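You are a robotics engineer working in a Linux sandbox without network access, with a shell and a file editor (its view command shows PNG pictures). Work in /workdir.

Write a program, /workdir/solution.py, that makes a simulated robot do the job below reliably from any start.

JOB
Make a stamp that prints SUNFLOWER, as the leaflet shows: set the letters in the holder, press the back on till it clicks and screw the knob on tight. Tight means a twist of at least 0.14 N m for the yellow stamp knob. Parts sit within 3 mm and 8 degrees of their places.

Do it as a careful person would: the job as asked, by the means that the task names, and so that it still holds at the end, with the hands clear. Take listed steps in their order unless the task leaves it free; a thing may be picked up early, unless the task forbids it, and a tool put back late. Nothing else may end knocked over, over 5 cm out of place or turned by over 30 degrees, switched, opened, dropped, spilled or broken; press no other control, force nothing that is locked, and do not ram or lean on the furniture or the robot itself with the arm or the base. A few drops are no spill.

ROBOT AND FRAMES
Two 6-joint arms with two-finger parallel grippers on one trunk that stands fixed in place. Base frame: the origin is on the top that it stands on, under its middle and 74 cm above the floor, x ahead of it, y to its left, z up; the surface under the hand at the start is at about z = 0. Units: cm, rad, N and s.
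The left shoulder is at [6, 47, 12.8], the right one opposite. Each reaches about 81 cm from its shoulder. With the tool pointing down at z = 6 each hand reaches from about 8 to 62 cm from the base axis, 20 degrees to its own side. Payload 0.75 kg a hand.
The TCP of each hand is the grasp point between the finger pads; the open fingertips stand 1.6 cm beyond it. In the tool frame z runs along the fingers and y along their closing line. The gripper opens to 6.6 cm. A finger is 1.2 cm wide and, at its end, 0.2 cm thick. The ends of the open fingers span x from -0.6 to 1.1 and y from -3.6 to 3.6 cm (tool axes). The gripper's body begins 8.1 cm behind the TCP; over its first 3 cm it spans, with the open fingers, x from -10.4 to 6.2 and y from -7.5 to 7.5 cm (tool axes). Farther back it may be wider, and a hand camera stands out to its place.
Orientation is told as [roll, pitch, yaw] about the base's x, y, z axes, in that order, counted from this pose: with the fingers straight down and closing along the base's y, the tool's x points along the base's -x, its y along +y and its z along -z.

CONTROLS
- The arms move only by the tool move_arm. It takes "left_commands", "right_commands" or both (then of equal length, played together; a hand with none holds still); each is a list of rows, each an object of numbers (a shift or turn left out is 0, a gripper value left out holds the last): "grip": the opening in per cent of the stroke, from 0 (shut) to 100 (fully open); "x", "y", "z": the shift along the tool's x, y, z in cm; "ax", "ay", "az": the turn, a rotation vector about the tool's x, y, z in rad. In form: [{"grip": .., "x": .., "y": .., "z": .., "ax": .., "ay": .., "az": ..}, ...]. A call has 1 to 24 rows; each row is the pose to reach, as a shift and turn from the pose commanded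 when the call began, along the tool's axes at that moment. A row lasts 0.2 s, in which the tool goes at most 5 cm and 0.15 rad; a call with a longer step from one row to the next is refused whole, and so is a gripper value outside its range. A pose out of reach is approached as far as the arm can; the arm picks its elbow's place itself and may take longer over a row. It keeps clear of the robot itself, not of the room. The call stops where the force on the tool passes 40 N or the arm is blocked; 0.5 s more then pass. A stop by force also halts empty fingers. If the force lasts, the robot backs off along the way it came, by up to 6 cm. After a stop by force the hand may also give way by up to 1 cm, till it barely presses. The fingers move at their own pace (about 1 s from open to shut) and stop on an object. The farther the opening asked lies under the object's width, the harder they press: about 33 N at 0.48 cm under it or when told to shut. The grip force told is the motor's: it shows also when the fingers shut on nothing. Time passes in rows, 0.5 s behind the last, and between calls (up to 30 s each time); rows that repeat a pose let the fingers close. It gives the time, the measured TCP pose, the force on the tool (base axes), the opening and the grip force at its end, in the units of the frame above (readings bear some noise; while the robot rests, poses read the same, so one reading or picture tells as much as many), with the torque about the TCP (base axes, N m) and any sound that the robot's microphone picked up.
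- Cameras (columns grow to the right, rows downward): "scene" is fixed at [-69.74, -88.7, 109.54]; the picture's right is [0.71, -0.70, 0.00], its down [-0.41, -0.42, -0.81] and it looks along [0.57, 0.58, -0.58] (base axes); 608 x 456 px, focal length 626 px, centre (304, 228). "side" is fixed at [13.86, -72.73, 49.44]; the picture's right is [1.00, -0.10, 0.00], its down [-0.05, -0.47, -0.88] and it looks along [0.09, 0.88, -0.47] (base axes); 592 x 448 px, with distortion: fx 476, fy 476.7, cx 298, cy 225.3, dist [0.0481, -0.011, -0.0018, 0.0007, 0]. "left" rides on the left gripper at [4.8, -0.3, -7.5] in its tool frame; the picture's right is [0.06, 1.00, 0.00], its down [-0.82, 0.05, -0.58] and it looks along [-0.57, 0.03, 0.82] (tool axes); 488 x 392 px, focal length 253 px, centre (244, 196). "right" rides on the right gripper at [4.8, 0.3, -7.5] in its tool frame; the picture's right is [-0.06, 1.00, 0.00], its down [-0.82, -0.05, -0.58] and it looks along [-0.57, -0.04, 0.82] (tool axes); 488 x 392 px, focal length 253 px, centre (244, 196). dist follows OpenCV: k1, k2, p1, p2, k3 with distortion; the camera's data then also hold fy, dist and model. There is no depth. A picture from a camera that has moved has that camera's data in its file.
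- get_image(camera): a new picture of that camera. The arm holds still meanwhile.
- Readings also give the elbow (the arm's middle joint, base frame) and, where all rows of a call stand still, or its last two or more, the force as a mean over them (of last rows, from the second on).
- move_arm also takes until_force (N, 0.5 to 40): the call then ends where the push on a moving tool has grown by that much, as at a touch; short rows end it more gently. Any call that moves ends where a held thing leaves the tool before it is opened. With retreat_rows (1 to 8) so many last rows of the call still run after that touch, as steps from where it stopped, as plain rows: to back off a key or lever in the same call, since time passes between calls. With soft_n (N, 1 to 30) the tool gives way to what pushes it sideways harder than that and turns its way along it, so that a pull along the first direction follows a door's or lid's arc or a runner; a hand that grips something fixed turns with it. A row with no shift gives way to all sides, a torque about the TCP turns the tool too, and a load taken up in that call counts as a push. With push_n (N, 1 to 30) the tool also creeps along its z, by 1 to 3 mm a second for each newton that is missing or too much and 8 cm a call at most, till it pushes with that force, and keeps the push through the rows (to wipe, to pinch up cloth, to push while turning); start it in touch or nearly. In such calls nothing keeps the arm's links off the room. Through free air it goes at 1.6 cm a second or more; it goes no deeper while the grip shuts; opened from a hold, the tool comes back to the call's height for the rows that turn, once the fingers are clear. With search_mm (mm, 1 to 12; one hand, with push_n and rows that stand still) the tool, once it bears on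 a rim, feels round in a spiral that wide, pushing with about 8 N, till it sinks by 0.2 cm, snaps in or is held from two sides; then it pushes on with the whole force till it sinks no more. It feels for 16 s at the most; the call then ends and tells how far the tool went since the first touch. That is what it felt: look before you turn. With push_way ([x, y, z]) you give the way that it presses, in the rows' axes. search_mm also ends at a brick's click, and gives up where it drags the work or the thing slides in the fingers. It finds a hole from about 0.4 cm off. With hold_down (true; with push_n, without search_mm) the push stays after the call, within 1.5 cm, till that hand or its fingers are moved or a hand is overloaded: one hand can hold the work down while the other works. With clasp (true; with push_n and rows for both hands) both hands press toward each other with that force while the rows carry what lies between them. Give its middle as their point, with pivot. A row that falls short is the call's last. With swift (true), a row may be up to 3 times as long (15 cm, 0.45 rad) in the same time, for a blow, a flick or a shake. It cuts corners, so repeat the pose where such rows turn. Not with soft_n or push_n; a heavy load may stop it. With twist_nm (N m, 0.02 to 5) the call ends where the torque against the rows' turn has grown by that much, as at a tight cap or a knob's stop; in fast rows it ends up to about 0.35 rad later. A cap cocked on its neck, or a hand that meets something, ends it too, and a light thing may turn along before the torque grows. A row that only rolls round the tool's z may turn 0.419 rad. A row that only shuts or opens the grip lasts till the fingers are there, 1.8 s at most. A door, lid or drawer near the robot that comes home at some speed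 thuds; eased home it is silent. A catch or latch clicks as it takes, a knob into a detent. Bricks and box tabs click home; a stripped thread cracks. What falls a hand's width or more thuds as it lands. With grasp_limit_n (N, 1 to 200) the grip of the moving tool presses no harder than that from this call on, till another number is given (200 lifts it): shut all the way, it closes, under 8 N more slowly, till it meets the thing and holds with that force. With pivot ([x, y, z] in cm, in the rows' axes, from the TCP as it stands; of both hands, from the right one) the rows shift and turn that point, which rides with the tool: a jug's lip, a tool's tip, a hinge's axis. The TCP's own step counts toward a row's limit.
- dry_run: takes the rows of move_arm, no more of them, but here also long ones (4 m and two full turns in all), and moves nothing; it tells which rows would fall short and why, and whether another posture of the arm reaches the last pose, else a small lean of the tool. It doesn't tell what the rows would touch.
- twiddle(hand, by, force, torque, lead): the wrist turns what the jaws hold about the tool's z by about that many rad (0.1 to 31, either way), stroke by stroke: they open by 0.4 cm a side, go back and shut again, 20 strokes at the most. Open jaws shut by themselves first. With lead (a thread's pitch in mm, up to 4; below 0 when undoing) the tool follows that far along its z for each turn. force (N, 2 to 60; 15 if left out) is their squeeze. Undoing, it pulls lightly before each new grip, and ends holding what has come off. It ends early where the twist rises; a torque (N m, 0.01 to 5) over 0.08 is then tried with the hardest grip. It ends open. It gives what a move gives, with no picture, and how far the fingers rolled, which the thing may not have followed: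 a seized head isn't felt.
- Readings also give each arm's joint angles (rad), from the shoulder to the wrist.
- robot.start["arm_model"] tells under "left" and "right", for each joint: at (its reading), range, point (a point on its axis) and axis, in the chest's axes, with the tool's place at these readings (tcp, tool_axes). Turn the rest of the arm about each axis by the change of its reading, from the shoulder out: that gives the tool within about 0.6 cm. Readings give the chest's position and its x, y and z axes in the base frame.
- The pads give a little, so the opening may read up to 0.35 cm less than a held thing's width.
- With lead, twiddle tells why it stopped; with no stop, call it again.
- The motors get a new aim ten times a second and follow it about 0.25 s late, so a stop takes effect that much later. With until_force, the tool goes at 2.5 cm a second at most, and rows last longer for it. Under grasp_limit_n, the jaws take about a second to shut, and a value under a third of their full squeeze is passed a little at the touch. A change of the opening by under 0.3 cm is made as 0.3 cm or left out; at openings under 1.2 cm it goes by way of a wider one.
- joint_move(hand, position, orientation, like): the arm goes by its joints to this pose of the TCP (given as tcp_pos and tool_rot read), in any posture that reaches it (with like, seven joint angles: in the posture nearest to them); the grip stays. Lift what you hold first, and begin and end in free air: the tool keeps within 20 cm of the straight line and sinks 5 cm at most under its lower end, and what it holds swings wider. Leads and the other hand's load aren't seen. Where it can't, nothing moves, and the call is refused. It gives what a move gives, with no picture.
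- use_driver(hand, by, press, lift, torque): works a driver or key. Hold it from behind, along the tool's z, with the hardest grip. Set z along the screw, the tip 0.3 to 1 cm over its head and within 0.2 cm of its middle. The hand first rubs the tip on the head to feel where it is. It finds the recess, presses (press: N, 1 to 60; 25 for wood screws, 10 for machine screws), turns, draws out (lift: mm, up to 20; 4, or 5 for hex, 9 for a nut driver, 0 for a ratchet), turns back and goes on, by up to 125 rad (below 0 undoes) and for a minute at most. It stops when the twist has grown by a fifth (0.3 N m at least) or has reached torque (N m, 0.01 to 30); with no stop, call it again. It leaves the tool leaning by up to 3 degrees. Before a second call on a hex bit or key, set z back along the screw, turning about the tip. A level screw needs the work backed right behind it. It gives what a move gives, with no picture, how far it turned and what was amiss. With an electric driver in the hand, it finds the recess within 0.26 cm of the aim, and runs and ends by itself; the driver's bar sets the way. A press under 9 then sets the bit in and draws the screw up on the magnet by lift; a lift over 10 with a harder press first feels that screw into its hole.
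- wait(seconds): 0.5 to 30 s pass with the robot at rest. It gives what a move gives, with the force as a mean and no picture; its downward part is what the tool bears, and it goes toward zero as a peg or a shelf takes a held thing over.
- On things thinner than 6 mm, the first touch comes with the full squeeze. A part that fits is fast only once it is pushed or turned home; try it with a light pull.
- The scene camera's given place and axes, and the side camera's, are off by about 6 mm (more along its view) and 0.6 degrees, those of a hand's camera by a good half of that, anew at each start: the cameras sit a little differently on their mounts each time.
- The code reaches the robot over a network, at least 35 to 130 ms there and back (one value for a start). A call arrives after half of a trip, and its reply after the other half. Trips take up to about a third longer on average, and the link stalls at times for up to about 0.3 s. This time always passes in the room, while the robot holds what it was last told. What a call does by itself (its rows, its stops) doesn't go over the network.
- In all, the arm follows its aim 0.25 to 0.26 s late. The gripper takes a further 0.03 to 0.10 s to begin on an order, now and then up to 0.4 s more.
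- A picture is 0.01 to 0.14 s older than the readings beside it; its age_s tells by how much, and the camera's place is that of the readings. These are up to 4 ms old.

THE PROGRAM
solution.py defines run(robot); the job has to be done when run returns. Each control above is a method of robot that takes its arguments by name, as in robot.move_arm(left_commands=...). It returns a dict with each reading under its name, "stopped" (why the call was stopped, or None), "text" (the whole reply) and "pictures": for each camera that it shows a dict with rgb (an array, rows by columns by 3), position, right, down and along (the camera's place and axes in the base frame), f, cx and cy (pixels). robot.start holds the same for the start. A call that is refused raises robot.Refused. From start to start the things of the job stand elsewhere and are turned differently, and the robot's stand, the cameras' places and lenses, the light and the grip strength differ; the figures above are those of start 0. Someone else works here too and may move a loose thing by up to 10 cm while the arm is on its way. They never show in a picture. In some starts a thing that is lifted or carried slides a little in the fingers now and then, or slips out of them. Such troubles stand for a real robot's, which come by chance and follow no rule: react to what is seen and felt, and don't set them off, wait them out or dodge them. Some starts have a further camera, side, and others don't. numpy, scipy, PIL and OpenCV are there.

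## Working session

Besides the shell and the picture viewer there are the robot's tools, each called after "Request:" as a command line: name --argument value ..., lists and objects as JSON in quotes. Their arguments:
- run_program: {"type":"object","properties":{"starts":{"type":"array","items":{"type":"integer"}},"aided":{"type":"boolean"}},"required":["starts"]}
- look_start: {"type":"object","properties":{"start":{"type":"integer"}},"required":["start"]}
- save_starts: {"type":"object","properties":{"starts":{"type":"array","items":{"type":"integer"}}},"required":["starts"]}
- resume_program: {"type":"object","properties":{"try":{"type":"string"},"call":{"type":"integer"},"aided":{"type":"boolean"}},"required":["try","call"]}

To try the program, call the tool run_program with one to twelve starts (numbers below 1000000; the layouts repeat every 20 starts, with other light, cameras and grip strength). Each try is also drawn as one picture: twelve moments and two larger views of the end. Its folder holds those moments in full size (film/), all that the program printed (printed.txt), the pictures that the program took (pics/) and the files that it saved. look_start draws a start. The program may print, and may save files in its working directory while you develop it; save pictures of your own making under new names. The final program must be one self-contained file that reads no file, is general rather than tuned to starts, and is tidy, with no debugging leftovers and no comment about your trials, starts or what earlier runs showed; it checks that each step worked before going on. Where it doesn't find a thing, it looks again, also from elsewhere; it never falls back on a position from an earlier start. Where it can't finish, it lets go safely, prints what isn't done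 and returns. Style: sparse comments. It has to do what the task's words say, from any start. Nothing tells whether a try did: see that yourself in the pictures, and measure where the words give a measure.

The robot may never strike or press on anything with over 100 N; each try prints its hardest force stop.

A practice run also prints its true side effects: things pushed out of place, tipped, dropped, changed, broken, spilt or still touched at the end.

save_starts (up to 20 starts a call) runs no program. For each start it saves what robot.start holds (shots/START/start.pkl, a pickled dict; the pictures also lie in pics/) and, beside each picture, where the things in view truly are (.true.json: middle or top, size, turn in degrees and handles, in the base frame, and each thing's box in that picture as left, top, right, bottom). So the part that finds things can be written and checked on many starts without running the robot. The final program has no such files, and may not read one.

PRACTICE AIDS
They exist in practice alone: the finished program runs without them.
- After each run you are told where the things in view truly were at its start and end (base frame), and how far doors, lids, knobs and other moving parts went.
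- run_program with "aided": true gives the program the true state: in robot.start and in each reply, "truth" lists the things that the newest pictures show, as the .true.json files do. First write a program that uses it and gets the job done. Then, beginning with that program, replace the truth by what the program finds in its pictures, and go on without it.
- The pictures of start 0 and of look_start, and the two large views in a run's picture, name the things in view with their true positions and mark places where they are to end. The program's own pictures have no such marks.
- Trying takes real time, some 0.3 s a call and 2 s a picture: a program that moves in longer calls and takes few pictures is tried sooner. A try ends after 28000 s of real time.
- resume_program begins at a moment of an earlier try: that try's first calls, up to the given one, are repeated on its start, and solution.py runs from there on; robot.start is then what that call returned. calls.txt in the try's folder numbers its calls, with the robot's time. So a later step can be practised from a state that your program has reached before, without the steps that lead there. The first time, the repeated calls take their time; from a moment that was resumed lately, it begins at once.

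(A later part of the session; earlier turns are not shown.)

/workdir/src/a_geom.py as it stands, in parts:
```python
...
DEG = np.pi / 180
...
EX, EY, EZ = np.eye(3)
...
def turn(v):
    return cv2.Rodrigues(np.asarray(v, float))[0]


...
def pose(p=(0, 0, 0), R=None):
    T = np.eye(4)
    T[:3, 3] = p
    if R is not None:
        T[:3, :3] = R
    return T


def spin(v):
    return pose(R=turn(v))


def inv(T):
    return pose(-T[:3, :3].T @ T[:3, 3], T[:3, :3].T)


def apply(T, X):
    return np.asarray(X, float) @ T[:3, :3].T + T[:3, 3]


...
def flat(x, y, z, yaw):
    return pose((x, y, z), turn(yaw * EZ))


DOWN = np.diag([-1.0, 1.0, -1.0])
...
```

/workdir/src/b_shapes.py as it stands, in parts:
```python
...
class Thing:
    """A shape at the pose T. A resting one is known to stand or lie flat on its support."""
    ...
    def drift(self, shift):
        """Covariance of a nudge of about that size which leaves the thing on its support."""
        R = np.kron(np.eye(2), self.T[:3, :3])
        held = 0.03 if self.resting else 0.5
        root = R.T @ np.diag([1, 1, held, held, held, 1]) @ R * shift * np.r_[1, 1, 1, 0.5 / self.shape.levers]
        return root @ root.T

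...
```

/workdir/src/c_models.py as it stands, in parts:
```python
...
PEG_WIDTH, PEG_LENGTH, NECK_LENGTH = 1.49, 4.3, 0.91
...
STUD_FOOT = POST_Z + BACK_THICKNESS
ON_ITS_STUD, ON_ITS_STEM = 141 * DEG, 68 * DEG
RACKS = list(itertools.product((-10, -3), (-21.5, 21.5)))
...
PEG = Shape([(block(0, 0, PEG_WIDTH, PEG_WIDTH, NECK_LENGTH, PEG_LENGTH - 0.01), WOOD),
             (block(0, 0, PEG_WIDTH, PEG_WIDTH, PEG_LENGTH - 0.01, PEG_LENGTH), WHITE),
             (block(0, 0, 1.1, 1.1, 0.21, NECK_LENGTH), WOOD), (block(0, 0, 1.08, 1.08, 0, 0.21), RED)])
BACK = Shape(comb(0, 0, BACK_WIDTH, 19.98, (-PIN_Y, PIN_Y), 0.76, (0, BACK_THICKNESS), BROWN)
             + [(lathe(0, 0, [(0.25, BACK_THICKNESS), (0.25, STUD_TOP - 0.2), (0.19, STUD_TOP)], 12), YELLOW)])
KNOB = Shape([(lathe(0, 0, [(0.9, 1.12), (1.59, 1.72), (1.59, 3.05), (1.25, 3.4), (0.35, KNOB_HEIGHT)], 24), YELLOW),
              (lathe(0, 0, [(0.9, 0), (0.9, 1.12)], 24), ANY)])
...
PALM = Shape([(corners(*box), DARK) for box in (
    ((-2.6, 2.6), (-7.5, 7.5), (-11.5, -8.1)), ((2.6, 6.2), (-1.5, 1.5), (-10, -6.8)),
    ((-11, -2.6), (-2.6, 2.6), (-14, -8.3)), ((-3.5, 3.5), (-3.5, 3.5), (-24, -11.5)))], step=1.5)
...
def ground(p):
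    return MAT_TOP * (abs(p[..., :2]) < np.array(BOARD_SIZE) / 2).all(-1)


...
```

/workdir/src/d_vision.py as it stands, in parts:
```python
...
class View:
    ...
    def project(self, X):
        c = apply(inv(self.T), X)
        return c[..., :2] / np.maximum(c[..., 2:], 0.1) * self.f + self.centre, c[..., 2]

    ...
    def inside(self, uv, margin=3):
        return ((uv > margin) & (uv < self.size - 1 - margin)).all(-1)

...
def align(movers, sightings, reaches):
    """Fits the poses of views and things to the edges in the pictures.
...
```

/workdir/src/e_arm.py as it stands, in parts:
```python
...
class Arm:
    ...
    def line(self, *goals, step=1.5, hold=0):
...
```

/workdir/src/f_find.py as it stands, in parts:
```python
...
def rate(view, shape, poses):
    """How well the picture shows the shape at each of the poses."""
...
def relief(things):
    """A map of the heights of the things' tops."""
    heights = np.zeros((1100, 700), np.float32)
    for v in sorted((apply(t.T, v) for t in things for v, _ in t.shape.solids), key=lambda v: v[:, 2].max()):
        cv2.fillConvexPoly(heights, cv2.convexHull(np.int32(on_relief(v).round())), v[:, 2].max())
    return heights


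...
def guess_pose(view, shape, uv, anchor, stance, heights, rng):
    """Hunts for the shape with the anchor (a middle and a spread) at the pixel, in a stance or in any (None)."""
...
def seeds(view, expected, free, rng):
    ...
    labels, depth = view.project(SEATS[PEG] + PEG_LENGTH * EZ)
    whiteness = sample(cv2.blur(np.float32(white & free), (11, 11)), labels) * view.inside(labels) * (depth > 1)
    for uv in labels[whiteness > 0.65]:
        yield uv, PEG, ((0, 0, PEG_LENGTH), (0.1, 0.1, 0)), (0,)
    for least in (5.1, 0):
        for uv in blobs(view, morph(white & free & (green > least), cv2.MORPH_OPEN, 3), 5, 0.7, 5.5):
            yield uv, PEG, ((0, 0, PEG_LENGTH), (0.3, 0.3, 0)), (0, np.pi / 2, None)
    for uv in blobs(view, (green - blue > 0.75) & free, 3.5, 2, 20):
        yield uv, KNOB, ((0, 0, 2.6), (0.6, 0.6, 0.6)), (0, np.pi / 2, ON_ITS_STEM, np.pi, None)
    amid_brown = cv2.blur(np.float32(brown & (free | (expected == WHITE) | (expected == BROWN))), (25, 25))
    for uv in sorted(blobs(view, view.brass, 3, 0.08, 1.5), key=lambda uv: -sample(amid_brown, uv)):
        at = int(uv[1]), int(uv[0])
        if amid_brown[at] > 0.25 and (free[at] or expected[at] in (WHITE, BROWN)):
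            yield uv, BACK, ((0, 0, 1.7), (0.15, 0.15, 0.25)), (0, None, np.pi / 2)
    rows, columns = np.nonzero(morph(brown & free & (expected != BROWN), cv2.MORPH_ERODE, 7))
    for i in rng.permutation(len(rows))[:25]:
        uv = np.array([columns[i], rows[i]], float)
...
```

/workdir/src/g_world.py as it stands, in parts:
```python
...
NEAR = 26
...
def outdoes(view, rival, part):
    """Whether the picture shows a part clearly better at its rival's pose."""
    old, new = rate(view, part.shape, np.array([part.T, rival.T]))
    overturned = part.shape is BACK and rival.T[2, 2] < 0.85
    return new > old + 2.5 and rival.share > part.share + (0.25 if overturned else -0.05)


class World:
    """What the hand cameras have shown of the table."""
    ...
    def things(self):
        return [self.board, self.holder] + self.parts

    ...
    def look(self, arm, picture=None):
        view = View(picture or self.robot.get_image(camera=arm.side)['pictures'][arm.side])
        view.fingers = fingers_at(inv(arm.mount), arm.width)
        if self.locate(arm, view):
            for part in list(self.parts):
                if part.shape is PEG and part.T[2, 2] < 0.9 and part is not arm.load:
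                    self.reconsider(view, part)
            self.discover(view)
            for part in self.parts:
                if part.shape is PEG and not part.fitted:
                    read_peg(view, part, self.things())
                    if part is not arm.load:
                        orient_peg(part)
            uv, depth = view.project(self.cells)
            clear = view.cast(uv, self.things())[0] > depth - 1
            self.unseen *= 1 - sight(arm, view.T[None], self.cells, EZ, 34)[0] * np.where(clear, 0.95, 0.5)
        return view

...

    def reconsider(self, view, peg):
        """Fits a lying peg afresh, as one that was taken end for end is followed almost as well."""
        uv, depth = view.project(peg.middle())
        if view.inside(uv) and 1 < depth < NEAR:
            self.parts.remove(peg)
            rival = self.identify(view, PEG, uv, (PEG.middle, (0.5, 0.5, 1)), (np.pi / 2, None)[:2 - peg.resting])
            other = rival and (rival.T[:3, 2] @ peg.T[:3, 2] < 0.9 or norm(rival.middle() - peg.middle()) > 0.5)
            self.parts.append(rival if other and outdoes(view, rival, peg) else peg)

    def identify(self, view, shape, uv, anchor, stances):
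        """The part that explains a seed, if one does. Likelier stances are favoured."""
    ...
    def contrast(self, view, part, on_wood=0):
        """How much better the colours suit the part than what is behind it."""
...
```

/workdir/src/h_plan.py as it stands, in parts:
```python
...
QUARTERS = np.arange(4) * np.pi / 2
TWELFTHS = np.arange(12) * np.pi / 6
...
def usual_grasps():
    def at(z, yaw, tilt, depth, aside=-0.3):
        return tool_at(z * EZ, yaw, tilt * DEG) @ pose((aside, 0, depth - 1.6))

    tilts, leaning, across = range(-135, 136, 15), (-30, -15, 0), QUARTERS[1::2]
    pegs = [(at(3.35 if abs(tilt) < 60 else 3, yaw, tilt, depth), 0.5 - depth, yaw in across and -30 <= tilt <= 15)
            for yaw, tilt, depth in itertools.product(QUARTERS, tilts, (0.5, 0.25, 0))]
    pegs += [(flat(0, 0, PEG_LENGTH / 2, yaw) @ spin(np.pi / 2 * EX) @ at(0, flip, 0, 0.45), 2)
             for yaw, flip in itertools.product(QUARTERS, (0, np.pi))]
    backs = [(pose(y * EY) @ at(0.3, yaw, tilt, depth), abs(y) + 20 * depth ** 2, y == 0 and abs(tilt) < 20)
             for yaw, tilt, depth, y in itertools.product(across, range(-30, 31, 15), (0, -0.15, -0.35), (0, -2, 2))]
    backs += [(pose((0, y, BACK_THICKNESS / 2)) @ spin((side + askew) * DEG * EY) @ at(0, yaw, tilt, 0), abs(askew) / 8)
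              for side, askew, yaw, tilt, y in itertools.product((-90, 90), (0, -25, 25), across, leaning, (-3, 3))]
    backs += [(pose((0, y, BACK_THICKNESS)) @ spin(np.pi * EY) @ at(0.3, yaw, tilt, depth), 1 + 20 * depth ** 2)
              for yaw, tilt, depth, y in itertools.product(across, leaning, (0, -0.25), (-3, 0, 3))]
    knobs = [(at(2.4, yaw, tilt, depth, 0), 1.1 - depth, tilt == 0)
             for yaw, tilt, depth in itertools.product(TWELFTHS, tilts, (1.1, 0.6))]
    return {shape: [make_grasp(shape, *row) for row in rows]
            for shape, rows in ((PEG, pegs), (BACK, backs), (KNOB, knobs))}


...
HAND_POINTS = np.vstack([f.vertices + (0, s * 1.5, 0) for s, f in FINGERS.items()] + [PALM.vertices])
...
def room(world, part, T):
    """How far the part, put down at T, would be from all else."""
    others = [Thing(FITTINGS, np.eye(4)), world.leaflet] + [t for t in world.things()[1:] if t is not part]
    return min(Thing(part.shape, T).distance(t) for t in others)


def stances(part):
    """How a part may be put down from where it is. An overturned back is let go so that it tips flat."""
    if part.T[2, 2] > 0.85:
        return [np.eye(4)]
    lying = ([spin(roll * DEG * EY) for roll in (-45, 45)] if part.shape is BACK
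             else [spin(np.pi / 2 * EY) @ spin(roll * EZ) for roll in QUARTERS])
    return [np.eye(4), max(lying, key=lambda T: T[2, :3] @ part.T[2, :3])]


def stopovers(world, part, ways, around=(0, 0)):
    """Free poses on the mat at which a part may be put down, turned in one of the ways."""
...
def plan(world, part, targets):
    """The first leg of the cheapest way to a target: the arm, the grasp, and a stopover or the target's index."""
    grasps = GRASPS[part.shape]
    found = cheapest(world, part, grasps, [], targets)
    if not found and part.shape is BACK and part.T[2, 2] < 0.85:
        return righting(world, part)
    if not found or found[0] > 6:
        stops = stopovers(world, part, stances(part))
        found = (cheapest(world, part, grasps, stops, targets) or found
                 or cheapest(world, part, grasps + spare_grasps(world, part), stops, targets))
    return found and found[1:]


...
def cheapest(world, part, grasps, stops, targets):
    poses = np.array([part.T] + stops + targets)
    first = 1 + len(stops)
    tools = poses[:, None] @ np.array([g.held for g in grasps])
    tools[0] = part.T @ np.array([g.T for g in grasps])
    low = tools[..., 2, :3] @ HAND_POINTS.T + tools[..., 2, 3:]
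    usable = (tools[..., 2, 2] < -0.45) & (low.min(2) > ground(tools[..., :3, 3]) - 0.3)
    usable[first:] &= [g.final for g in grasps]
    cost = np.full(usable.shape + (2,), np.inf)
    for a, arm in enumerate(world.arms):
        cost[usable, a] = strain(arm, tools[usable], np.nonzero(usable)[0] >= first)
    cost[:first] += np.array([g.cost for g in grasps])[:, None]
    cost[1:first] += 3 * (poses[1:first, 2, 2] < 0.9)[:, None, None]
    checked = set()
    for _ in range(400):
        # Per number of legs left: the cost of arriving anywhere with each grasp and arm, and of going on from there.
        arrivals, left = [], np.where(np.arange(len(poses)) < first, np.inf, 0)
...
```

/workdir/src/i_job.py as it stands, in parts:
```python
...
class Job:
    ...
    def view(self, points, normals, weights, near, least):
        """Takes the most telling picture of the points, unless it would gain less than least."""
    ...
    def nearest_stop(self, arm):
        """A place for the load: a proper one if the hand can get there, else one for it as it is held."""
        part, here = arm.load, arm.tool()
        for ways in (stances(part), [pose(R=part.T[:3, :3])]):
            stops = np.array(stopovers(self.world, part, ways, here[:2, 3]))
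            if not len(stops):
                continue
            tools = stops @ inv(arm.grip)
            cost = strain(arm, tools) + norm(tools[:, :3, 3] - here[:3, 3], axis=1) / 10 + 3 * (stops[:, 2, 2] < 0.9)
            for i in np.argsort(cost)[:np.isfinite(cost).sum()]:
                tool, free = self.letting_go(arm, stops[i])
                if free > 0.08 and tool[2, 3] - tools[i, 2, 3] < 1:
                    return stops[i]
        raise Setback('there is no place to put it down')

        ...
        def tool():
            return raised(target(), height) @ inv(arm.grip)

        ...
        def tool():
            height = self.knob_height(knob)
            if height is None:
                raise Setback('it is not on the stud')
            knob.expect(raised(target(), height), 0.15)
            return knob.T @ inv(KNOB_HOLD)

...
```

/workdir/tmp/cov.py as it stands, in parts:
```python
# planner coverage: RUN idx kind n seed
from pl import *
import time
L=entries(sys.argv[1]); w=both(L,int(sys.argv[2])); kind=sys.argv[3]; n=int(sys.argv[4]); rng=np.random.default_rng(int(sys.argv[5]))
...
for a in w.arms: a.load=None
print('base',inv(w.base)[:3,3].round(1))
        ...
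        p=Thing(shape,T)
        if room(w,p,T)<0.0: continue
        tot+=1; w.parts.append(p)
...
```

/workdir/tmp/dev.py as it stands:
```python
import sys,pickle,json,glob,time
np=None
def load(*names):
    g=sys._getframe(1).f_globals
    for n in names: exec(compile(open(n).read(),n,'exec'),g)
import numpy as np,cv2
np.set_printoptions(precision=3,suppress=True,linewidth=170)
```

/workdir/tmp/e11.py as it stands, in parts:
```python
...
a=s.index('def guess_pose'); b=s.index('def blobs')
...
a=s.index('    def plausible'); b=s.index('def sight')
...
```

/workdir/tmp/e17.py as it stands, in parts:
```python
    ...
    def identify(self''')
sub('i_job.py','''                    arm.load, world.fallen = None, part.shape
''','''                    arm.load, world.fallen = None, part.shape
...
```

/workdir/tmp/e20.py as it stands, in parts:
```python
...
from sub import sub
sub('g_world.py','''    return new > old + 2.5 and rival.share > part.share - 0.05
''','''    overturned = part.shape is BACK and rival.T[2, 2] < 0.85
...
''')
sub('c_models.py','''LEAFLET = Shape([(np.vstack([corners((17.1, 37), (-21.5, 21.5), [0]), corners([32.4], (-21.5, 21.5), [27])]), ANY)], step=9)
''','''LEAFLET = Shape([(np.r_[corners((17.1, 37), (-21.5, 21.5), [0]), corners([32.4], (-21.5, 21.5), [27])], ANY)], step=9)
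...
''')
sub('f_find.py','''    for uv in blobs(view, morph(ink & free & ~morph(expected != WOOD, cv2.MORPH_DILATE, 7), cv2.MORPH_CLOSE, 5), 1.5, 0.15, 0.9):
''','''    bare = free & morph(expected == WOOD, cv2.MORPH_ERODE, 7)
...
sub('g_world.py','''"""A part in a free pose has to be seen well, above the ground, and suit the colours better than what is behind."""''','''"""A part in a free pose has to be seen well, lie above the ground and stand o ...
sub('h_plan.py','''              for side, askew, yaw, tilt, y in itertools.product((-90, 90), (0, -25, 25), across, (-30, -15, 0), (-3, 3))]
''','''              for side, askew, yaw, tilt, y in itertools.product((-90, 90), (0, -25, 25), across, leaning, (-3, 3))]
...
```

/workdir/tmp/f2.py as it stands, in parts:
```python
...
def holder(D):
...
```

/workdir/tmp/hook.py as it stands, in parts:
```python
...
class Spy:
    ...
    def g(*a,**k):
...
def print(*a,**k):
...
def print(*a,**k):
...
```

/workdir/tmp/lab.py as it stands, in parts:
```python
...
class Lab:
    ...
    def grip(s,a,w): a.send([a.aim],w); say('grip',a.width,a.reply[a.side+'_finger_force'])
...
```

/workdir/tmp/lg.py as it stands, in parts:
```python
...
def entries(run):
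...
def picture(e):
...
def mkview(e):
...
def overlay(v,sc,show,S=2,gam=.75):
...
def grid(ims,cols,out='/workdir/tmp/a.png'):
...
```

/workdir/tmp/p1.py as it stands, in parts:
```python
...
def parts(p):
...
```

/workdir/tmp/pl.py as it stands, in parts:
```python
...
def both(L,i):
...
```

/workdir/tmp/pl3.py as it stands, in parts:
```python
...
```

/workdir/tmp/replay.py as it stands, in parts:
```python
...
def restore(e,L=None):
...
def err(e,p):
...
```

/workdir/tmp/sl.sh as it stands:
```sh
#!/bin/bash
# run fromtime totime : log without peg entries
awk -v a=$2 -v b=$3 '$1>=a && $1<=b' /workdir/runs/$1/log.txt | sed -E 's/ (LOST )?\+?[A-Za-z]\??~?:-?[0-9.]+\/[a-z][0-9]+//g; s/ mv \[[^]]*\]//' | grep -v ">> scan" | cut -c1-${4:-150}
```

```bash
cd /workdir; cat > tmp/e.py <<'E'
import sys; sys.path.insert(0,'tmp'); from sub import sub
sub('h_plan.py',"""    knobs = [(at(2.4, yaw, tilt, depth, 0), 1.1 - depth, tilt == 0)
             for yaw, tilt, depth in itertools.product(TWELFTHS, tilts, (1.1, 0.6))]
""","""    knobs = [(at(2.4 if abs(tilt) < 130 else 1.9, yaw, tilt, depth, 0), 1.1 - depth, tilt == 0)
             for yaw, tilt, depth in itertools.product(TWELFTHS, range(-165, 181, 15), (1.1, 0.6))]
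""")
sub('h_plan.py','''def stances(part):
    """How a part may be put down from where it is. An overturned back is let go so that it tips flat."""
    if part.T[2, 2] > 0.85:
        return [np.eye(4)]
    lying = ([spin(roll * DEG * EY) for roll in (-45, 45)] if part.shape is BACK
             else [spin(np.pi / 2 * EY) @ spin(roll * EZ) for roll in QUARTERS])
    return [np.eye(4), max(lying, key=lambda T: T[2, :3] @ part.T[2, :3])]
''','''def stances(part):
    """How a part may be put down from where it is. An overturned back is let go so that it tips flat."""
    if part.T[2, 2] > 0.85:
        return [np.eye(4)]
    lying = ([spin(roll * DEG * EY) for roll in (-45, 45)] if part.shape is BACK
             else [spin(np.pi / 2 * EY) @ spin(roll * EZ) for roll in QUARTERS])
    head_down = [spin(np.pi * EY)] * int(part.shape is not BACK and part.T[2, 2] < -0.85)
    return [np.eye(4), max(lying, key=lambda T: T[2, :3] @ part.T[2, :3])] + head_down
''')
E
python tmp/e.py; (python tmp/cov.py 032_start306 155 knob 30 1 180 > tmp/c1.txt &  python tmp/cov.py 032_start306 155 peg 20 1 180 90 > tmp/c2.txt; wait); cat tmp/c1.txt tmp/c2.txt
```

```text
base [36.5 -7.   0. ]
180.0 9/30 7.0s [(-14, 12, 2.3), (-12, -5, 1.7), (-11, -12, 0.3), (-10, 13, 0.2), (-1, 13, 1.0), (7, 1, 3.0), (9, -22, 3.0), (9, 9, 3.5), (14, 6, 1.8)]
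base [36.5 -7.   0. ]
180.0 20/20 3.1s [(-16, 7, 3.0), (-13, -1, 3.1), (-13, 23, 0.3), (-11, -12, 1.0), (-10, 13, 0.9), (-4, 2, 0.8), (-1, 13, 1.2), (0, -9, 3.0), (1, -24, 2.3), (2, -12, 3.0), (3, 14, 1.0), (3, 15, 2.4), (6, 2, 1.1), (6, 17, 3.0), (8, -15, 5.0), (9, -22, 3.0), (9, 9, 3.7), (10, 18, 5.5), (12, -23, 3.0), (12, 16, 3.9)]
90.0 20/20 3.8s [(-16, 23, 2.1), (-15, -1, 5.2), (-14, -15, 1.6), (-14, 12, 1.8), (-12, -5, 1.2), (-12, 9, 0.4), (-9, 12, 0.6), (-3, 4, 1.0), (-1, 6, 2.5), (1, -6, 2.1), (2, 15, 1.3), (2, 18, 2.2), (3, -6, 1.1), (7, -24, 3.0), (7, 1, 0.2), (8, 15, 3.2), (11, 7, 3.0), (12, 9, 2.8), (14, 6, 2.1), (15, -12, 0.3)]
```

```bash
cd /workdir; cat > tmp/cov1.py <<'E'
from pl import *
import dev
np.set_printoptions(precision=2,suppress=True,linewidth=200)
L=entries('032_start306'); w=both(L,155)
p=next(p for p in w.parts if p.shape is KNOB); p.T[:2,3]=list(map(float,sys.argv[1:3]))
G=plan.__globals__; c0=G['clearance']; C=[]
def cl(world,arm,tool,width,part):
    r=c0(world,arm,tool,width,part); C.append((r,tool)); return r
G['clearance']=cl
ch=G['cheapest']
def che(*a):
    C.clear(); r=ch(*a); print('cheapest',len(a[2]),len(a[3]),'checks',len(C),'bad',sum(c<.08 for c,_ in C),r and r[0])
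    print(Counter((round(float(t[2,0]),1),round(float(t[2,3]),1),round(float(c),1) if c<.08 else 'ok') for c,t in C).most_common(12))
    return r
G['cheapest']=che
plan(w,p,[w.holder.T@flat(0,0,STUD_FOOT,y) for y in TWELFTHS])
E
python tmp/cov1.py 7 1; python tmp/cov1.py 9 9; python tmp/cov1.py 14 6
```

```text
cheapest 576 0 checks 0 bad 0 None
[]
cheapest 576 201 checks 591 bad 390 37.170599134965464
[((0.7, 2.8, -0.6), 57), ((-0.7, 2.8, 'ok'), 42), ((-0.9, 2.7, -0.6), 40), ((0.0, 3.8, 'ok'), 39), ((-0.3, 3.0, 'ok'), 37), ((0.7, 3.2, -0.2), 31), ((-0.9, 3.5, 'ok'), 22), ((-0.9, 3.0, -0.5), 13), ((0.5, 2.9, 'ok'), 12), ((0.7, 3.6, 'ok'), 12), ((0.0, 9.6, 'ok'), 10), ((-0.9, 3.5, -1.6), 8)]
cheapest 576 0 checks 0 bad 0 None
[]
cheapest 576 201 checks 688 bad 470 38.645462914523314
[((0.7, 2.8, -0.6), 59), ((0.7, 3.2, -0.2), 45), ((-0.5, 2.9, 'ok'), 42), ((-0.9, 2.7, -0.6), 41), ((0.0, 3.8, 'ok'), 40), ((-0.7, 2.8, 'ok'), 33), ((-0.9, 3.5, 'ok'), 23), ((-0.9, 3.0, -0.5), 19), ((-0.3, 3.0, 'ok'), 18), ((0.5, 2.9, 'ok'), 16), ((-0.6, 3.1, -0.2), 15), ((0.7, 3.6, 'ok'), 12)]
cheapest 576 0 checks 0 bad 0 None
[]
cheapest 576 201 checks 622 bad 398 38.65874558049338
[((-0.5, 2.9, 'ok'), 60), ((0.7, 2.8, -0.6), 59), ((-0.7, 2.8, 'ok'), 42), ((0.0, 3.8, 'ok'), 39), ((-0.9, 2.7, -0.6), 39), ((0.7, 3.2, -0.2), 31), ((-0.9, 3.5, 'ok'), 22), ((0.5, 2.9, 'ok'), 20), ((-0.9, 3.0, -0.5), 13), ((0.7, 3.6, 'ok'), 12), ((0.0, 9.6, 'ok'), 10), ((-0.6, 3.1, -0.2), 9)]
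```

```bash
cd /workdir; cat > tmp/e.py <<'E'
import sys; sys.path.insert(0,'tmp'); from sub import sub
sub('h_plan.py',"""    tilts, leaning, across = range(-135, 136, 15), (-30, -15, 0), QUARTERS[1::2]
""","""    # The hand clears the table at tilts from -55 to 40 degrees, which is just enough for a quarter turn.
    tilts = [*range(-165, 181, 15), -142, -52, 38, 128]
    leaning, across = (-30, -15, 0), QUARTERS[1::2]
""")
sub('h_plan.py',"""    knobs = [(at(2.4 if abs(tilt) < 130 else 1.9, yaw, tilt, depth, 0), 1.1 - depth, tilt == 0)
             for yaw, tilt, depth in itertools.product(TWELFTHS, range(-165, 181, 15), (1.1, 0.6))]
""","""    knobs = [(at(2.4 if abs(tilt) < 125 else 2, yaw, tilt, depth, 0), 1.1 - depth, tilt == 0)
             for yaw, tilt, depth in itertools.product(TWELFTHS, tilts, (1.1, 0.6))]
""")
sub('h_plan.py',"""    low = tools[..., 2, :3] @ HAND_POINTS.T + tools[..., 2, 3:]
    usable = (tools[..., 2, 2] < -0.45) & (low.min(2) > ground(tools[..., :3, 3]) - 0.3)
    usable[first:] &= [g.final for g in grasps]
""","""    usable = tools[..., 2, 2] < -0.45
    usable[first:] &= [g.final for g in grasps]
    for points, margin in ((PALM.vertices, 0.68), (HAND_POINTS, -0.3)):
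        points = points @ tools[usable][:, :3, :3].transpose(0, 2, 1) + tools[usable][:, None, :3, 3]
        usable[usable] = (points[..., 2] > ground(points) + margin).all(1)
""")
E
python tmp/e.py; (python tmp/cov.py 032_start306 155 knob 30 1 180 68 > tmp/c1.txt &  python tmp/cov.py 032_start306 14 peg 20 1 180 90 0 > tmp/c2.txt; wait); cat tmp/c1.txt tmp/c2.txt
```

```text
base [36.5 -7.   0. ]
180.0 0/30 2.4s []
68.0 0/30 1.8s []
base [36.5 -7.   0. ]
180.0 0/20 2.5s []
90.0 0/20 2.3s []
0.0 0/20 0.3s []
```

```bash
cd /workdir; sed -i 's/if room(w,p,T)<0.0: continue/if not 0<=room(w,p,T)<float(os.environ.get("ROOM",99)): continue/; s/^import time/import time,os/' tmp/cov.py; (ROOM=0.4 python tmp/cov.py 032_start306 155 knob 16 2 180 68 0 > tmp/c1.txt &  ROOM=0.4 python tmp/cov.py 032_start306 14 peg 16 2 180 90 0 > tmp/c2.txt; wait); cat tmp/c1.txt tmp/c2.txt; bash tmp/sl.sh 032_start317 760 802
```

```text
base [36.5 -7.   0. ]
180.0 0/16 2.4s []
68.0 1/16 7.9s [(-10, 2, 0.1)]
0.0 0/16 1.1s []
base [36.5 -7.   0. ]
180.0 0/16 3.7s []
90.0 0/16 3.1s []
0.0 0/16 0.2s []
 761.2 c415 DROP knob [-5.48, -2.19, 9.06]
 761.2 c415 SETBACK DROP knob ['swing', 'follow', 'order', 'order']
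 767.1 c421 look 129 l 0.6s 0.88/640 h85 +knob:0.00/1
 767.1 c421 >> screw_knob
 767.1 c421 >> start_knob
 767.1 c421 >> inspect knob
 800.2 c423 look 130 l 0.4s 0.87/493 h7 knob:0.93/1
 800.2 c423 SETBACK no way was found to grip and place it ['screw_knob', 'g', 'start_knob', 'fetch']
 800.2 c423 >> screw_knob
 800.2 c423 >> start_knob
 800.2 c423 >> inspect knob
```

```bash
cd /workdir; python tmp/lg.py 032_start317 1.3 3 129 130 131; cat > tmp/cov2.py <<'E'
from pl import *
import time
np.set_printoptions(precision=2,suppress=True,linewidth=200)
L=entries(sys.argv[1]); w=both(L,int(sys.argv[2]))
p=next(p for p in w.parts if p.shape is KNOB); print(p.T,room(w,p,p.T))
for k in range(int(sys.argv[3])):
    t=time.time(); r=plan(w,p,[w.holder.T@flat(0,0,STUD_FOOT,y) for y in TWELFTHS]); print(r and (r[0].side,r[1].cost,(p.T@r[1].T)[2,:3],r[2][2,2]),round(time.time()-t,1))
E
python tmp/cov2.py 032_start317 131 3; python tmp/pl3.py 032_start317 131 knob 8
```

```text
[[ 0.04  0.99  0.1  -4.42]
 [-0.37  0.11 -0.92 -3.57]
 [-0.93 -0.    0.37  1.72]
 [ 0.    0.    0.    1.  ]] 0.2910370086209122
None 30.7
None 31.0
None 32.2
629 z[-0.47 -0.12 -0.87] p[-3.71 -5.66  3.49] [1.82  inf] span3.18 w3.18 low[2.87, 0.98] ((-0.23), 'stamp') ((2.41), 'stamp')
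315 z[-0.46 -0.38 -0.8 ] p[-3.72 -5.41  3.42] [3.06  inf] span3.18 w3.18 low[1.09, 2.98] ((-0.24), 'stamp') ((2.35), 'stamp')
628 z[-0.47 -0.12 -0.87] p[-3.94 -5.72  3.05] [1.82  inf] span3.18 w3.18 low[2.44, 0.54] ((-0.25), 'board') ((2.4), 'stamp')
627 z[-0.46 -0.38 -0.8 ] p[-3.72 -5.41  3.42] [1.99  inf] span3.18 w3.18 low[2.74, 0.85] ((-0.25), 'stamp') ((2.4), 'stamp')
314 z[-0.46 -0.38 -0.8 ] p[-3.95 -5.6   3.02] [3.06  inf] span3.18 w3.18 low[0.69, 2.58] ((-0.26), 'stamp') ((2.12), 'stamp')
313 z[-0.47 -0.12 -0.87] p[-3.71 -5.66  3.49] [2.33  inf] span3.18 w3.18 low[1.09, 2.98] ((-0.26), 'stamp') ((2.41), 'stamp')
312 z[-0.47 -0.12 -0.87] p[-3.94 -5.72  3.05] [2.33  inf] span3.18 w3.18 low[0.66, 2.55] ((-0.26), 'stamp') ((2.4), 'stamp')
307 z[-0.32  0.61 -0.73] p[-3.86 -6.4   3.34] [ inf 2.27] span3.18 w3.18 low[0.79, 2.68] ((-0.26), 'stamp') ((1.78), 'board')
```

View /workdir/tmp/a.png

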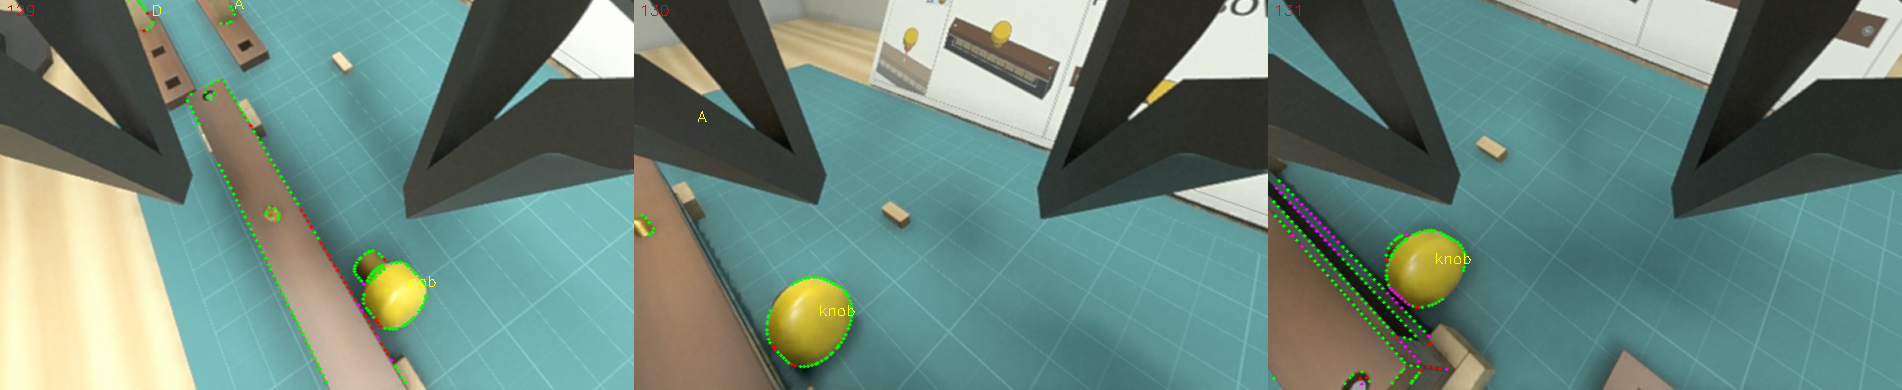

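```bash
cd /workdir; cat > tmp/e.py <<'E'
import sys; sys.path.insert(0,'tmp'); from sub import sub
sub('h_plan.py',"""    pegs += [(flat(0, 0, PEG_LENGTH / 2, yaw) @ spin(np.pi / 2 * EX) @ at(0, flip, 0, 0.45), 2)
             for yaw, flip in itertools.product(QUARTERS, (0, np.pi))]
""","")
sub('h_plan.py',"""             for yaw, tilt, depth in itertools.product(TWELFTHS, tilts, (1.1, 0.6))]
""","""             for yaw, tilt, depth in itertools.product(TWELFTHS, tilts, (1.1, 0.6))]
    for rows, shape, yaws in ((pegs, PEG, QUARTERS), (knobs, KNOB, TWELFTHS)):
        rows += [(flat(*shape.middle, yaw) @ spin(np.pi / 2 * EX) @ at(0, flip, 0, 0.45), 2)
                 for yaw, flip in itertools.product(yaws, (0, np.pi))]
""")
sub('h_plan.py','''def stances(part):
    """How a part may be put down from where it is. An overturned back is let go so that it tips flat."""
    if part.T[2, 2] > 0.85:
        return [np.eye(4)]
    lying = ([spin(roll * DEG * EY) for roll in (-45, 45)] if part.shape is BACK
             else [spin(np.pi / 2 * EY) @ spin(roll * EZ) for roll in QUARTERS])
    head_down = [spin(np.pi * EY)] * int(part.shape is not BACK and part.T[2, 2] < -0.85)
    return [np.eye(4), max(lying, key=lambda T: T[2, :3] @ part.T[2, :3])] + head_down
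''','''def stances(shape, now):
    """How a shape may be put down from the pose it has now. An overturned back is let go so that it tips flat."""
    if now[2, 2] > 0.85:
        return [np.eye(4)]
    lying = ([spin(roll * DEG * EY) for roll in (-45, 45)] if shape is BACK
             else [spin(np.pi / 2 * EY) @ spin(roll * EZ) for roll in (QUARTERS if shape is PEG else TWELFTHS)])
    head_down = [spin(np.pi * EY)] * int(shape is not BACK and now[2, 2] < -0.85)
    return [np.eye(4), max(lying, key=lambda T: T[2, :3] @ now[2, :3])] + head_down
''')
sub('h_plan.py',"stopovers(world, part, stances(part))","stopovers(world, part, stances(part.shape, part.T))")
sub('i_job.py','''        """A place for the load: a proper one if the hand can get there, else one for it as it is held."""
        part, here = arm.load, arm.tool()
        for ways in (stances(part), [pose(R=part.T[:3, :3])]):
''','''        """A place for the load: a proper one if the hand can get there, else one under the hand pointing down."""
        part, here, hanging = arm.load, arm.tool(), pose(R=DOWN @ arm.grip[:3, :3])
        for ways in (stances(part.shape, part.T), stances(part.shape, hanging), [hanging]):
''')
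sub('g_world.py',"""                if part.shape is PEG and part.T[2, 2] < 0.9 and part is not arm.load:
""","""                if part.shape is not BACK and part.T[2, 2] < 0.9 and part is not arm.load:
""")
sub('g_world.py','''    def reconsider(self, view, peg):
        """Fits a lying peg afresh, as one that was taken end for end is followed almost as well."""
        uv, depth = view.project(peg.middle())
        if view.inside(uv) and 1 < depth < NEAR:
            self.parts.remove(peg)
            rival = self.identify(view, PEG, uv, (PEG.middle, (0.5, 0.5, 1)), (np.pi / 2, None)[:2 - peg.resting])
            other = rival and (rival.T[:3, 2] @ peg.T[:3, 2] < 0.9 or norm(rival.middle() - peg.middle()) > 0.5)
            self.parts.append(rival if other and outdoes(view, rival, peg) else peg)
''','''    def reconsider(self, view, part):
        """Fits a fallen peg or knob afresh, as one that was taken end for end is followed almost as well."""
        middle, stances = (PEG.middle, (np.pi / 2,)) if part.shape is PEG else (2.4 * EZ, KNOB_STANCES)
        uv, depth = view.project(apply(part.T, middle))
        if view.inside(uv) and 1 < depth < NEAR:
            self.parts.remove(part)
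            rival = self.identify(view, part.shape, uv, (middle, (0.5, 0.5, 1)), stances + (None,) * (not part.resting))
            other = rival and (rival.T[:3, 2] @ part.T[:3, 2] < 0.9 or norm(rival.middle() - part.middle()) > 0.5)
            self.parts.append(rival if other and outdoes(view, rival, part) else part)
''')
sub('c_models.py',"ON_ITS_STUD, ON_ITS_STEM = 141 * DEG, 68 * DEG","ON_ITS_STUD, KNOB_STANCES = 141 * DEG, (0, np.pi / 2, 68 * DEG, np.pi)")
sub('f_find.py',"(0, np.pi / 2, ON_ITS_STEM, np.pi, None)","(*KNOB_STANCES, None)")
E
python tmp/e.py; grep -n "ON_ITS_STEM" src/*; python tmp/cov2.py 032_start317 131 3
cat > tmp/rck.py <<'E'
# reconsider check for the knob: RUN:from:to
from replay import *
OUT=[]
_id=World.identify
def rec(self,view,p):
    if p.shape is not KNOB: return
    got=[]
    def idf(s,*a):
        r=_id(s,*a); got.append(r); return r
    World.identify=idf; _rec(self,view,p); World.identify=_id
    if got:
        r=got[0]; me=f'{p.T[2,2]:.1f}/{10*err(E,p):.0f}'
        if r is None: OUT.append(me+'-')
        else:
            d=np.diff(rate(view,KNOB,np.array([p.T,r.T])))[0]; c=r.T[:3,2]@p.T[:3,2]
            OUT.append(me+('=' if c>.9 and norm(r.middle()-p.middle())<.5 else f"x[{r.T[2,2]:.1f}/{10*err(E,r):.0f} d{d:.0f} s{r.share-p.share:.2f}]")+('' if p in self.parts else 'SWAP'))
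_rec=World.reconsider; World.reconsider=rec
World.discover=lambda s,v:None
for run in sys.argv[1:]:
    L=entries(run); line=[]
    for i,E in enumerate(L):
        if not any(k=='knob' and d['T'][2,2]<.9 and not h for k,d,h in pickle.loads(E['state'])[0]): continue
        w,arm=restore(E); OUT.clear(); w.look(arm,picture(E))
        if OUT: line.append(f'{i}:'+','.join(OUT))
    if line: print(run,*line,flush=True)
E
(python tmp/rck.py $(ls runs | grep -E "^032") > tmp/c1.txt & python tmp/rck.py $(ls runs | grep -E "^02[89]") > tmp/c2.txt; wait); cat tmp/c1.txt tmp/c2.txt
```

```text
[[ 0.04  0.99  0.1  -4.42]
 [-0.37  0.11 -0.92 -3.57]
 [-0.93 -0.    0.37  1.72]
 [ 0.    0.    0.    1.  ]] 0.2910370086209122
('left', np.float64(1.5821369387648443), array([ 0.19, -0.36, -0.91]), np.float64(6.123233995736762e-17)) 32.8
('left', np.float64(2.2180575874262507), array([-0.28,  0.15, -0.95]), np.float64(6.123233995736766e-17)) 31.7
('left', np.float64(1.4468755615449227), array([ 0.19, -0.29, -0.94]), np.float64(6.123233995736765e-17)) 32.4
032_start300 122:0.4/1x[1.0/10 d1 s-0.17] 123:0.4/1= 124:0.4/1= 130:0.4/9x[-0.0/0 d4 s0.13]SWAP 132:-0.0/0- 133:-0.0/1- 137:-0.0/1- 139:-0.0/1=
032_start302 131:0.4/1= 132:0.4/1- 133:0.4/1= 137:-0.0/1x[0.0/13 d-1 s0.14] 138:0.0/1= 139:-0.0/1=
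032_start306 155:-1.0/1= 156:-1.0/1= 157:-1.0/1= 158:-1.0/1= 159:-1.0/1= 160:-1.0/1= 161:-1.0/1= 162:-1.0/1= 163:-1.0/1= 165:-1.0/1= 169:-0.0/1- 171:-0.0/1=
032_start308 146:0.4/1= 147:0.4/1= 150:0.4/1- 151:0.4/1=
032_start310 157:-1.0/1= 158:-1.0/1= 159:-1.0/1= 160:-1.0/1= 166:-0.0/1=
032_start314 142:-0.0/13- 143:0.0/12- 144:0.0/13- 150:-1.0/1= 151:-1.0/1= 152:-1.0/1= 154:-1.0/1= 158:-0.0/1- 159:-0.0/1= 160:-0.0/1=
032_start316 200:0.4/1= 201:0.4/1= 205:-1.0/1= 206:-1.0/1= 207:-1.0/1= 208:-1.0/1= 209:-1.0/1= 210:-1.0/1= 211:-1.0/1= 212:-1.0/1= 213:-1.0/1= 214:-1.0/1=
032_start317 130:0.4/1x[0.4/4 d-1 s-0.26] 131:0.4/1= 132:0.4/1= 133:0.4/1- 134:0.4/1= 135:0.4/1= 136:0.4/1= 137:0.4/1= 138:0.4/1= 139:0.4/1= 142:0.4/1= 143:0.4/1=
028_start102 18:-1.0/1= 20:-1.0/1= 24:-0.0/1= 26:-0.0/1=
028_start106 17:0.4/20- 18:0.4/20- 19:0.4/20- 23:0.4/20x[1.0/1 d26 s0.57]SWAP
028_start119 38:0.4/1= 39:0.4/1= 40:0.4/1= 45:0.0/13x[-0.0/1 d3 s0.16]SWAP 47:-0.0/14- 52:-1.0/1= 53:-1.0/1= 59:-0.0/0=
028_start75 27:-1.0/1= 34:-0.1/1- 36:-0.1/1=
029_start105 335:0.4/1= 336:0.4/1=
029_start118 124:0.4/1= 125:0.4/1- 126:0.4/1=
```

```bash
cd /workdir; python tmp/pl3.py 032_start317 131 knob 6; cat > tmp/idk.py <<'E'
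from replay import *
np.set_printoptions(precision=2,suppress=True,linewidth=200)
G=World.identify.__globals__; ims=[]
for spec in sys.argv[1:]:
    run,i=spec.split(':'); E=entries(run)[int(i)]; w,arm=restore(E); v=mkview(E)
    p=next(p for p in w.parts if p.shape is KNOB); w.parts.remove(p); uv=v.project(apply(p.T,2.4*EZ))[0]
    print(spec,[t for n,t in E['truth'].items() if 'knob' in n])
    others=w.others(p); h=relief(others)
    for st in (*KNOB_STANCES,None):
        T=guess_pose(v,KNOB,uv,(2.4*EZ,(.5,.5,1)),st,h,w.rng)
        if T is None: continue
        q=Thing(KNOB,T,st is not None); r0=rate(v,KNOB,T[None])[0]
        H,[(share,count)]=align([(q,T,np.linalg.inv(q.drift(.5)))],[(v,q,w.things())],(3,2,1.5))
        print('  ',st and round(st/DEG),f'rate {r0:.1f}>{rate(v,KNOB,q.T[None])[0]:.1f} share {share:.2f} n{count:.0f} con{w.contrast(v,q):.2f} err{10*err(E,q):.0f}',q.T[:3,2])
        if st==np.pi/2:
            im=overlay(v,w.things()+[q],[q],4); c=(uv*4).astype(int).clip(200,[488*4-200,392*4-200]); ims.append(im[c[1]-200:c[1]+200,c[0]-200:c[0]+200][::-1,::-1])
grid(ims,4)
E
python tmp/idk.py 032_start314:142 032_start314:143 032_start314:144 032_start300:132 032_start300:133 032_start314:158 028_start119:47 032_start302:137
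```

```text
689 z[-0.46 -0.38 -0.8 ] p[-3.45 -4.78  3.16] [2.74  inf] span3.50 w3.50 low[2.59, 0.95] ((0.06), 'board') ((2.26), 'board')
688 z[-0.46 -0.38 -0.8 ] p[-3.98 -4.73  3.44] [1.74  inf] span3.50 w3.50 low[0.93, 2.57] ((0.04), 'board') ((2.32), 'stamp')
629 z[-0.47 -0.12 -0.87] p[-3.71 -5.66  3.49] [1.82  inf] span3.18 w3.18 low[2.87, 0.98] ((-0.23), 'stamp') ((2.41), 'stamp')
315 z[-0.46 -0.38 -0.8 ] p[-3.72 -5.41  3.42] [3.06  inf] span3.18 w3.18 low[1.09, 2.98] ((-0.24), 'stamp') ((2.35), 'stamp')
628 z[-0.47 -0.12 -0.87] p[-3.94 -5.72  3.05] [1.82  inf] span3.18 w3.18 low[2.44, 0.54] ((-0.25), 'board') ((2.4), 'stamp')
627 z[-0.46 -0.38 -0.8 ] p[-3.72 -5.41  3.42] [1.99  inf] span3.18 w3.18 low[2.74, 0.85] ((-0.25), 'stamp') ((2.4), 'stamp')
032_start314:142 [{'name': 'yellow stamp knob', 'centre': [45.0, 8.1, 2.5], 'size': [3.2, 3.2, 3.5], 'yaw': -26.0, 'tilt': 95, 'foot_top_z': [0.3, 4.7]}]
   0 rate 18.8>15.4 share 0.48 n24 con1.00 err3 [ 0. -0.  1.]
   90 rate 17.7>14.3 share 0.55 n46 con1.00 err12 [-0.26 -0.96 -0.  ]
   68 rate 16.2>14.4 share 0.41 n30 con0.99 err7 [ 0.89 -0.27  0.37]
   180 rate 14.2>13.5 share 0.41 n38 con0.70 err5 [-0.  0. -1.]
   None rate 19.1>18.5 share 0.48 n23 con1.00 err3 [-0.02 -0.2   0.98]
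032_start314:143 [{'name': 'yellow stamp knob', 'centre': [45.0, 8.1, 2.5], 'size': [3.2, 3.2, 3.5], 'yaw': -26.0, 'tilt': 95, 'foot_top_z': [0.3, 4.7]}]
   0 rate 9.8>7.6 share 0.58 n22 con0.86 err3 [ 0. -0.  1.]
   90 rate 12.3>10.0 share 0.45 n36 con1.00 err13 [-0.95 -0.31 -0.  ]
   68 rate 11.7>11.1 share 0.86 n25 con1.00 err10 [-0.22 -0.9   0.37]
   180 rate 7.2>4.6 share 0.19 n17 con0.84 err16 [ 0. -0. -1.]
   None rate 15.5>14.1 share 0.56 n53 con1.00 err12 [-0.27 -0.87 -0.41]
032_start314:144 [{'name': 'yellow stamp knob', 'centre': [45.0, 8.1, 2.5], 'size': [3.2, 3.2, 3.5], 'yaw': -26.0, 'tilt': 95, 'foot_top_z': [0.3, 4.7]}]
   0 rate 9.0>8.5 share 0.14 n19 con1.00 err17 [-0. -0.  1.]
   90 rate 20.8>20.4 share 0.42 n57 con0.70 err0 [0.26 0.96 0.  ]
   68 rate 18.8>15.0 share 0.34 n38 con0.98 err6 [-0.93  0.01  0.37]
   180 rate 11.3>9.4 share 0.31 n49 con0.98 err10 [-0. -0. -1.]
   None rate 22.5>23.1 share 0.97 n92 con0.70 err0 [ 0.22  0.97 -0.09]
032_start300:132 [{'name': 'yellow stamp knob', 'centre': [42.8, 22.9, 2.5], 'size': [3.2, 3.2, 3.5], 'yaw': -109.0, 'tilt': 95, 'foot_top_z': [0.1, 4.9]}]
   0 rate 18.4>17.7 share 0.40 n26 con1.00 err1 [ 0. -0.  1.]
   90 rate 17.9>14.5 share 0.54 n38 con1.00 err13 [-0.99  0.16 -0.  ]
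   68 rate 16.6>15.4 share 0.49 n36 con1.00 err10 [-0.82 -0.44  0.37]
   180 rate 13.9>11.1 share 0.32 n37 con0.70 err4 [-0. -0. -1.]
   None rate 18.7>17.0 share 0.44 n21 con1.00 err3 [-0.25  0.1   0.96]
032_start300:133 [{'name': 'yellow stamp knob', 'centre': [42.8, 22.9, 2.5], 'size': [3.2, 3.2, 3.5], 'yaw': -109.0, 'tilt': 95, 'foot_top_z': [0.1, 4.9]}]
   0 rate 9.3>8.8 share 0.21 n22 con1.00 err4 [-0. -0.  1.]
   90 rate 17.5>14.3 share 0.51 n84 con0.87 err1 [ 0.97 -0.23 -0.  ]
   68 rate 13.8>13.6 share 0.42 n44 con1.00 err9 [-0.67 -0.65  0.37]
   180 rate 9.6>3.7 share 0.27 n46 con0.82 err5 [-0.  0. -1.]
   None rate 20.1>20.6 share 0.81 n135 con0.82 err1 [ 0.97 -0.23 -0.1 ]
032_start314:158 [{'name': 'yellow stamp knob', 'centre': [43.7, 29.1, 2.5], 'size': [3.2, 3.2, 3.5], 'yaw': -20.0, 'tilt': 95, 'foot_top_z': [0.3, 4.7]}]
   0 rate 15.1>13.4 share 0.41 n16 con0.96 err2 [0. 0. 1.]
   90 rate 18.0>14.1 share 0.51 n27 con0.72 err12 [ 0.04  1.   -0.  ]
   68 rate 16.8>14.7 share 0.37 n26 con0.87 err10 [-0.68  0.63  0.37]
   180 rate 17.0>14.7 share 0.50 n33 con0.70 err6 [-0.  0. -1.]
   None rate 20.3>20.2 share 0.80 n70 con0.91 err1 [-0.07 -1.   -0.07]
028_start119:47 [{'name': 'yellow stamp knob', 'centre': [49.1, 0.4, 2.5], 'size': [3.2, 3.2, 3.5], 'yaw': 64.0, 'tilt': 95, 'foot_top_z': [0.2, 4.8]}]
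   0 rate 6.9>6.2 share 0.30 n21 con0.89 err55 [0. 0. 1.]
   90 rate 20.0>19.7 share 0.43 n60 con0.70 err1 [ 0.8  -0.59  0.  ]
   68 rate 16.6>15.9 share 0.41 n43 con0.99 err7 [0.17 0.91 0.37]
   180 rate 11.7>9.8 share 0.24 n28 con0.95 err10 [ 0.  0. -1.]
   None rate 22.0>22.6 share 0.80 n65 con0.97 err13 [-0.94  0.34  0.06]
032_start302:137 [{'name': 'yellow stamp knob', 'centre': [39.1, -22.1, 2.5], 'size': [3.2, 3.2, 3.5], 'yaw': -7.0, 'tilt': 95, 'foot_top_z': [0.1, 4.9]}]
   0 rate 16.2>14.0 share 0.42 n28 con0.92 err2 [-0. -0.  1.]
   90 rate 17.5>13.5 share 0.71 n58 con0.94 err13 [-0.03  1.    0.  ]
   68 rate 16.2>15.5 share 0.37 n26 con0.93 err11 [0.53 0.76 0.37]
   180 rate 12.0>10.4 share 0.30 n34 con0.71 err8 [ 0. -0. -1.]
   None rate 17.8>17.1 share 0.54 n43 con1.00 err7 [-0.72  0.27  0.64]
```

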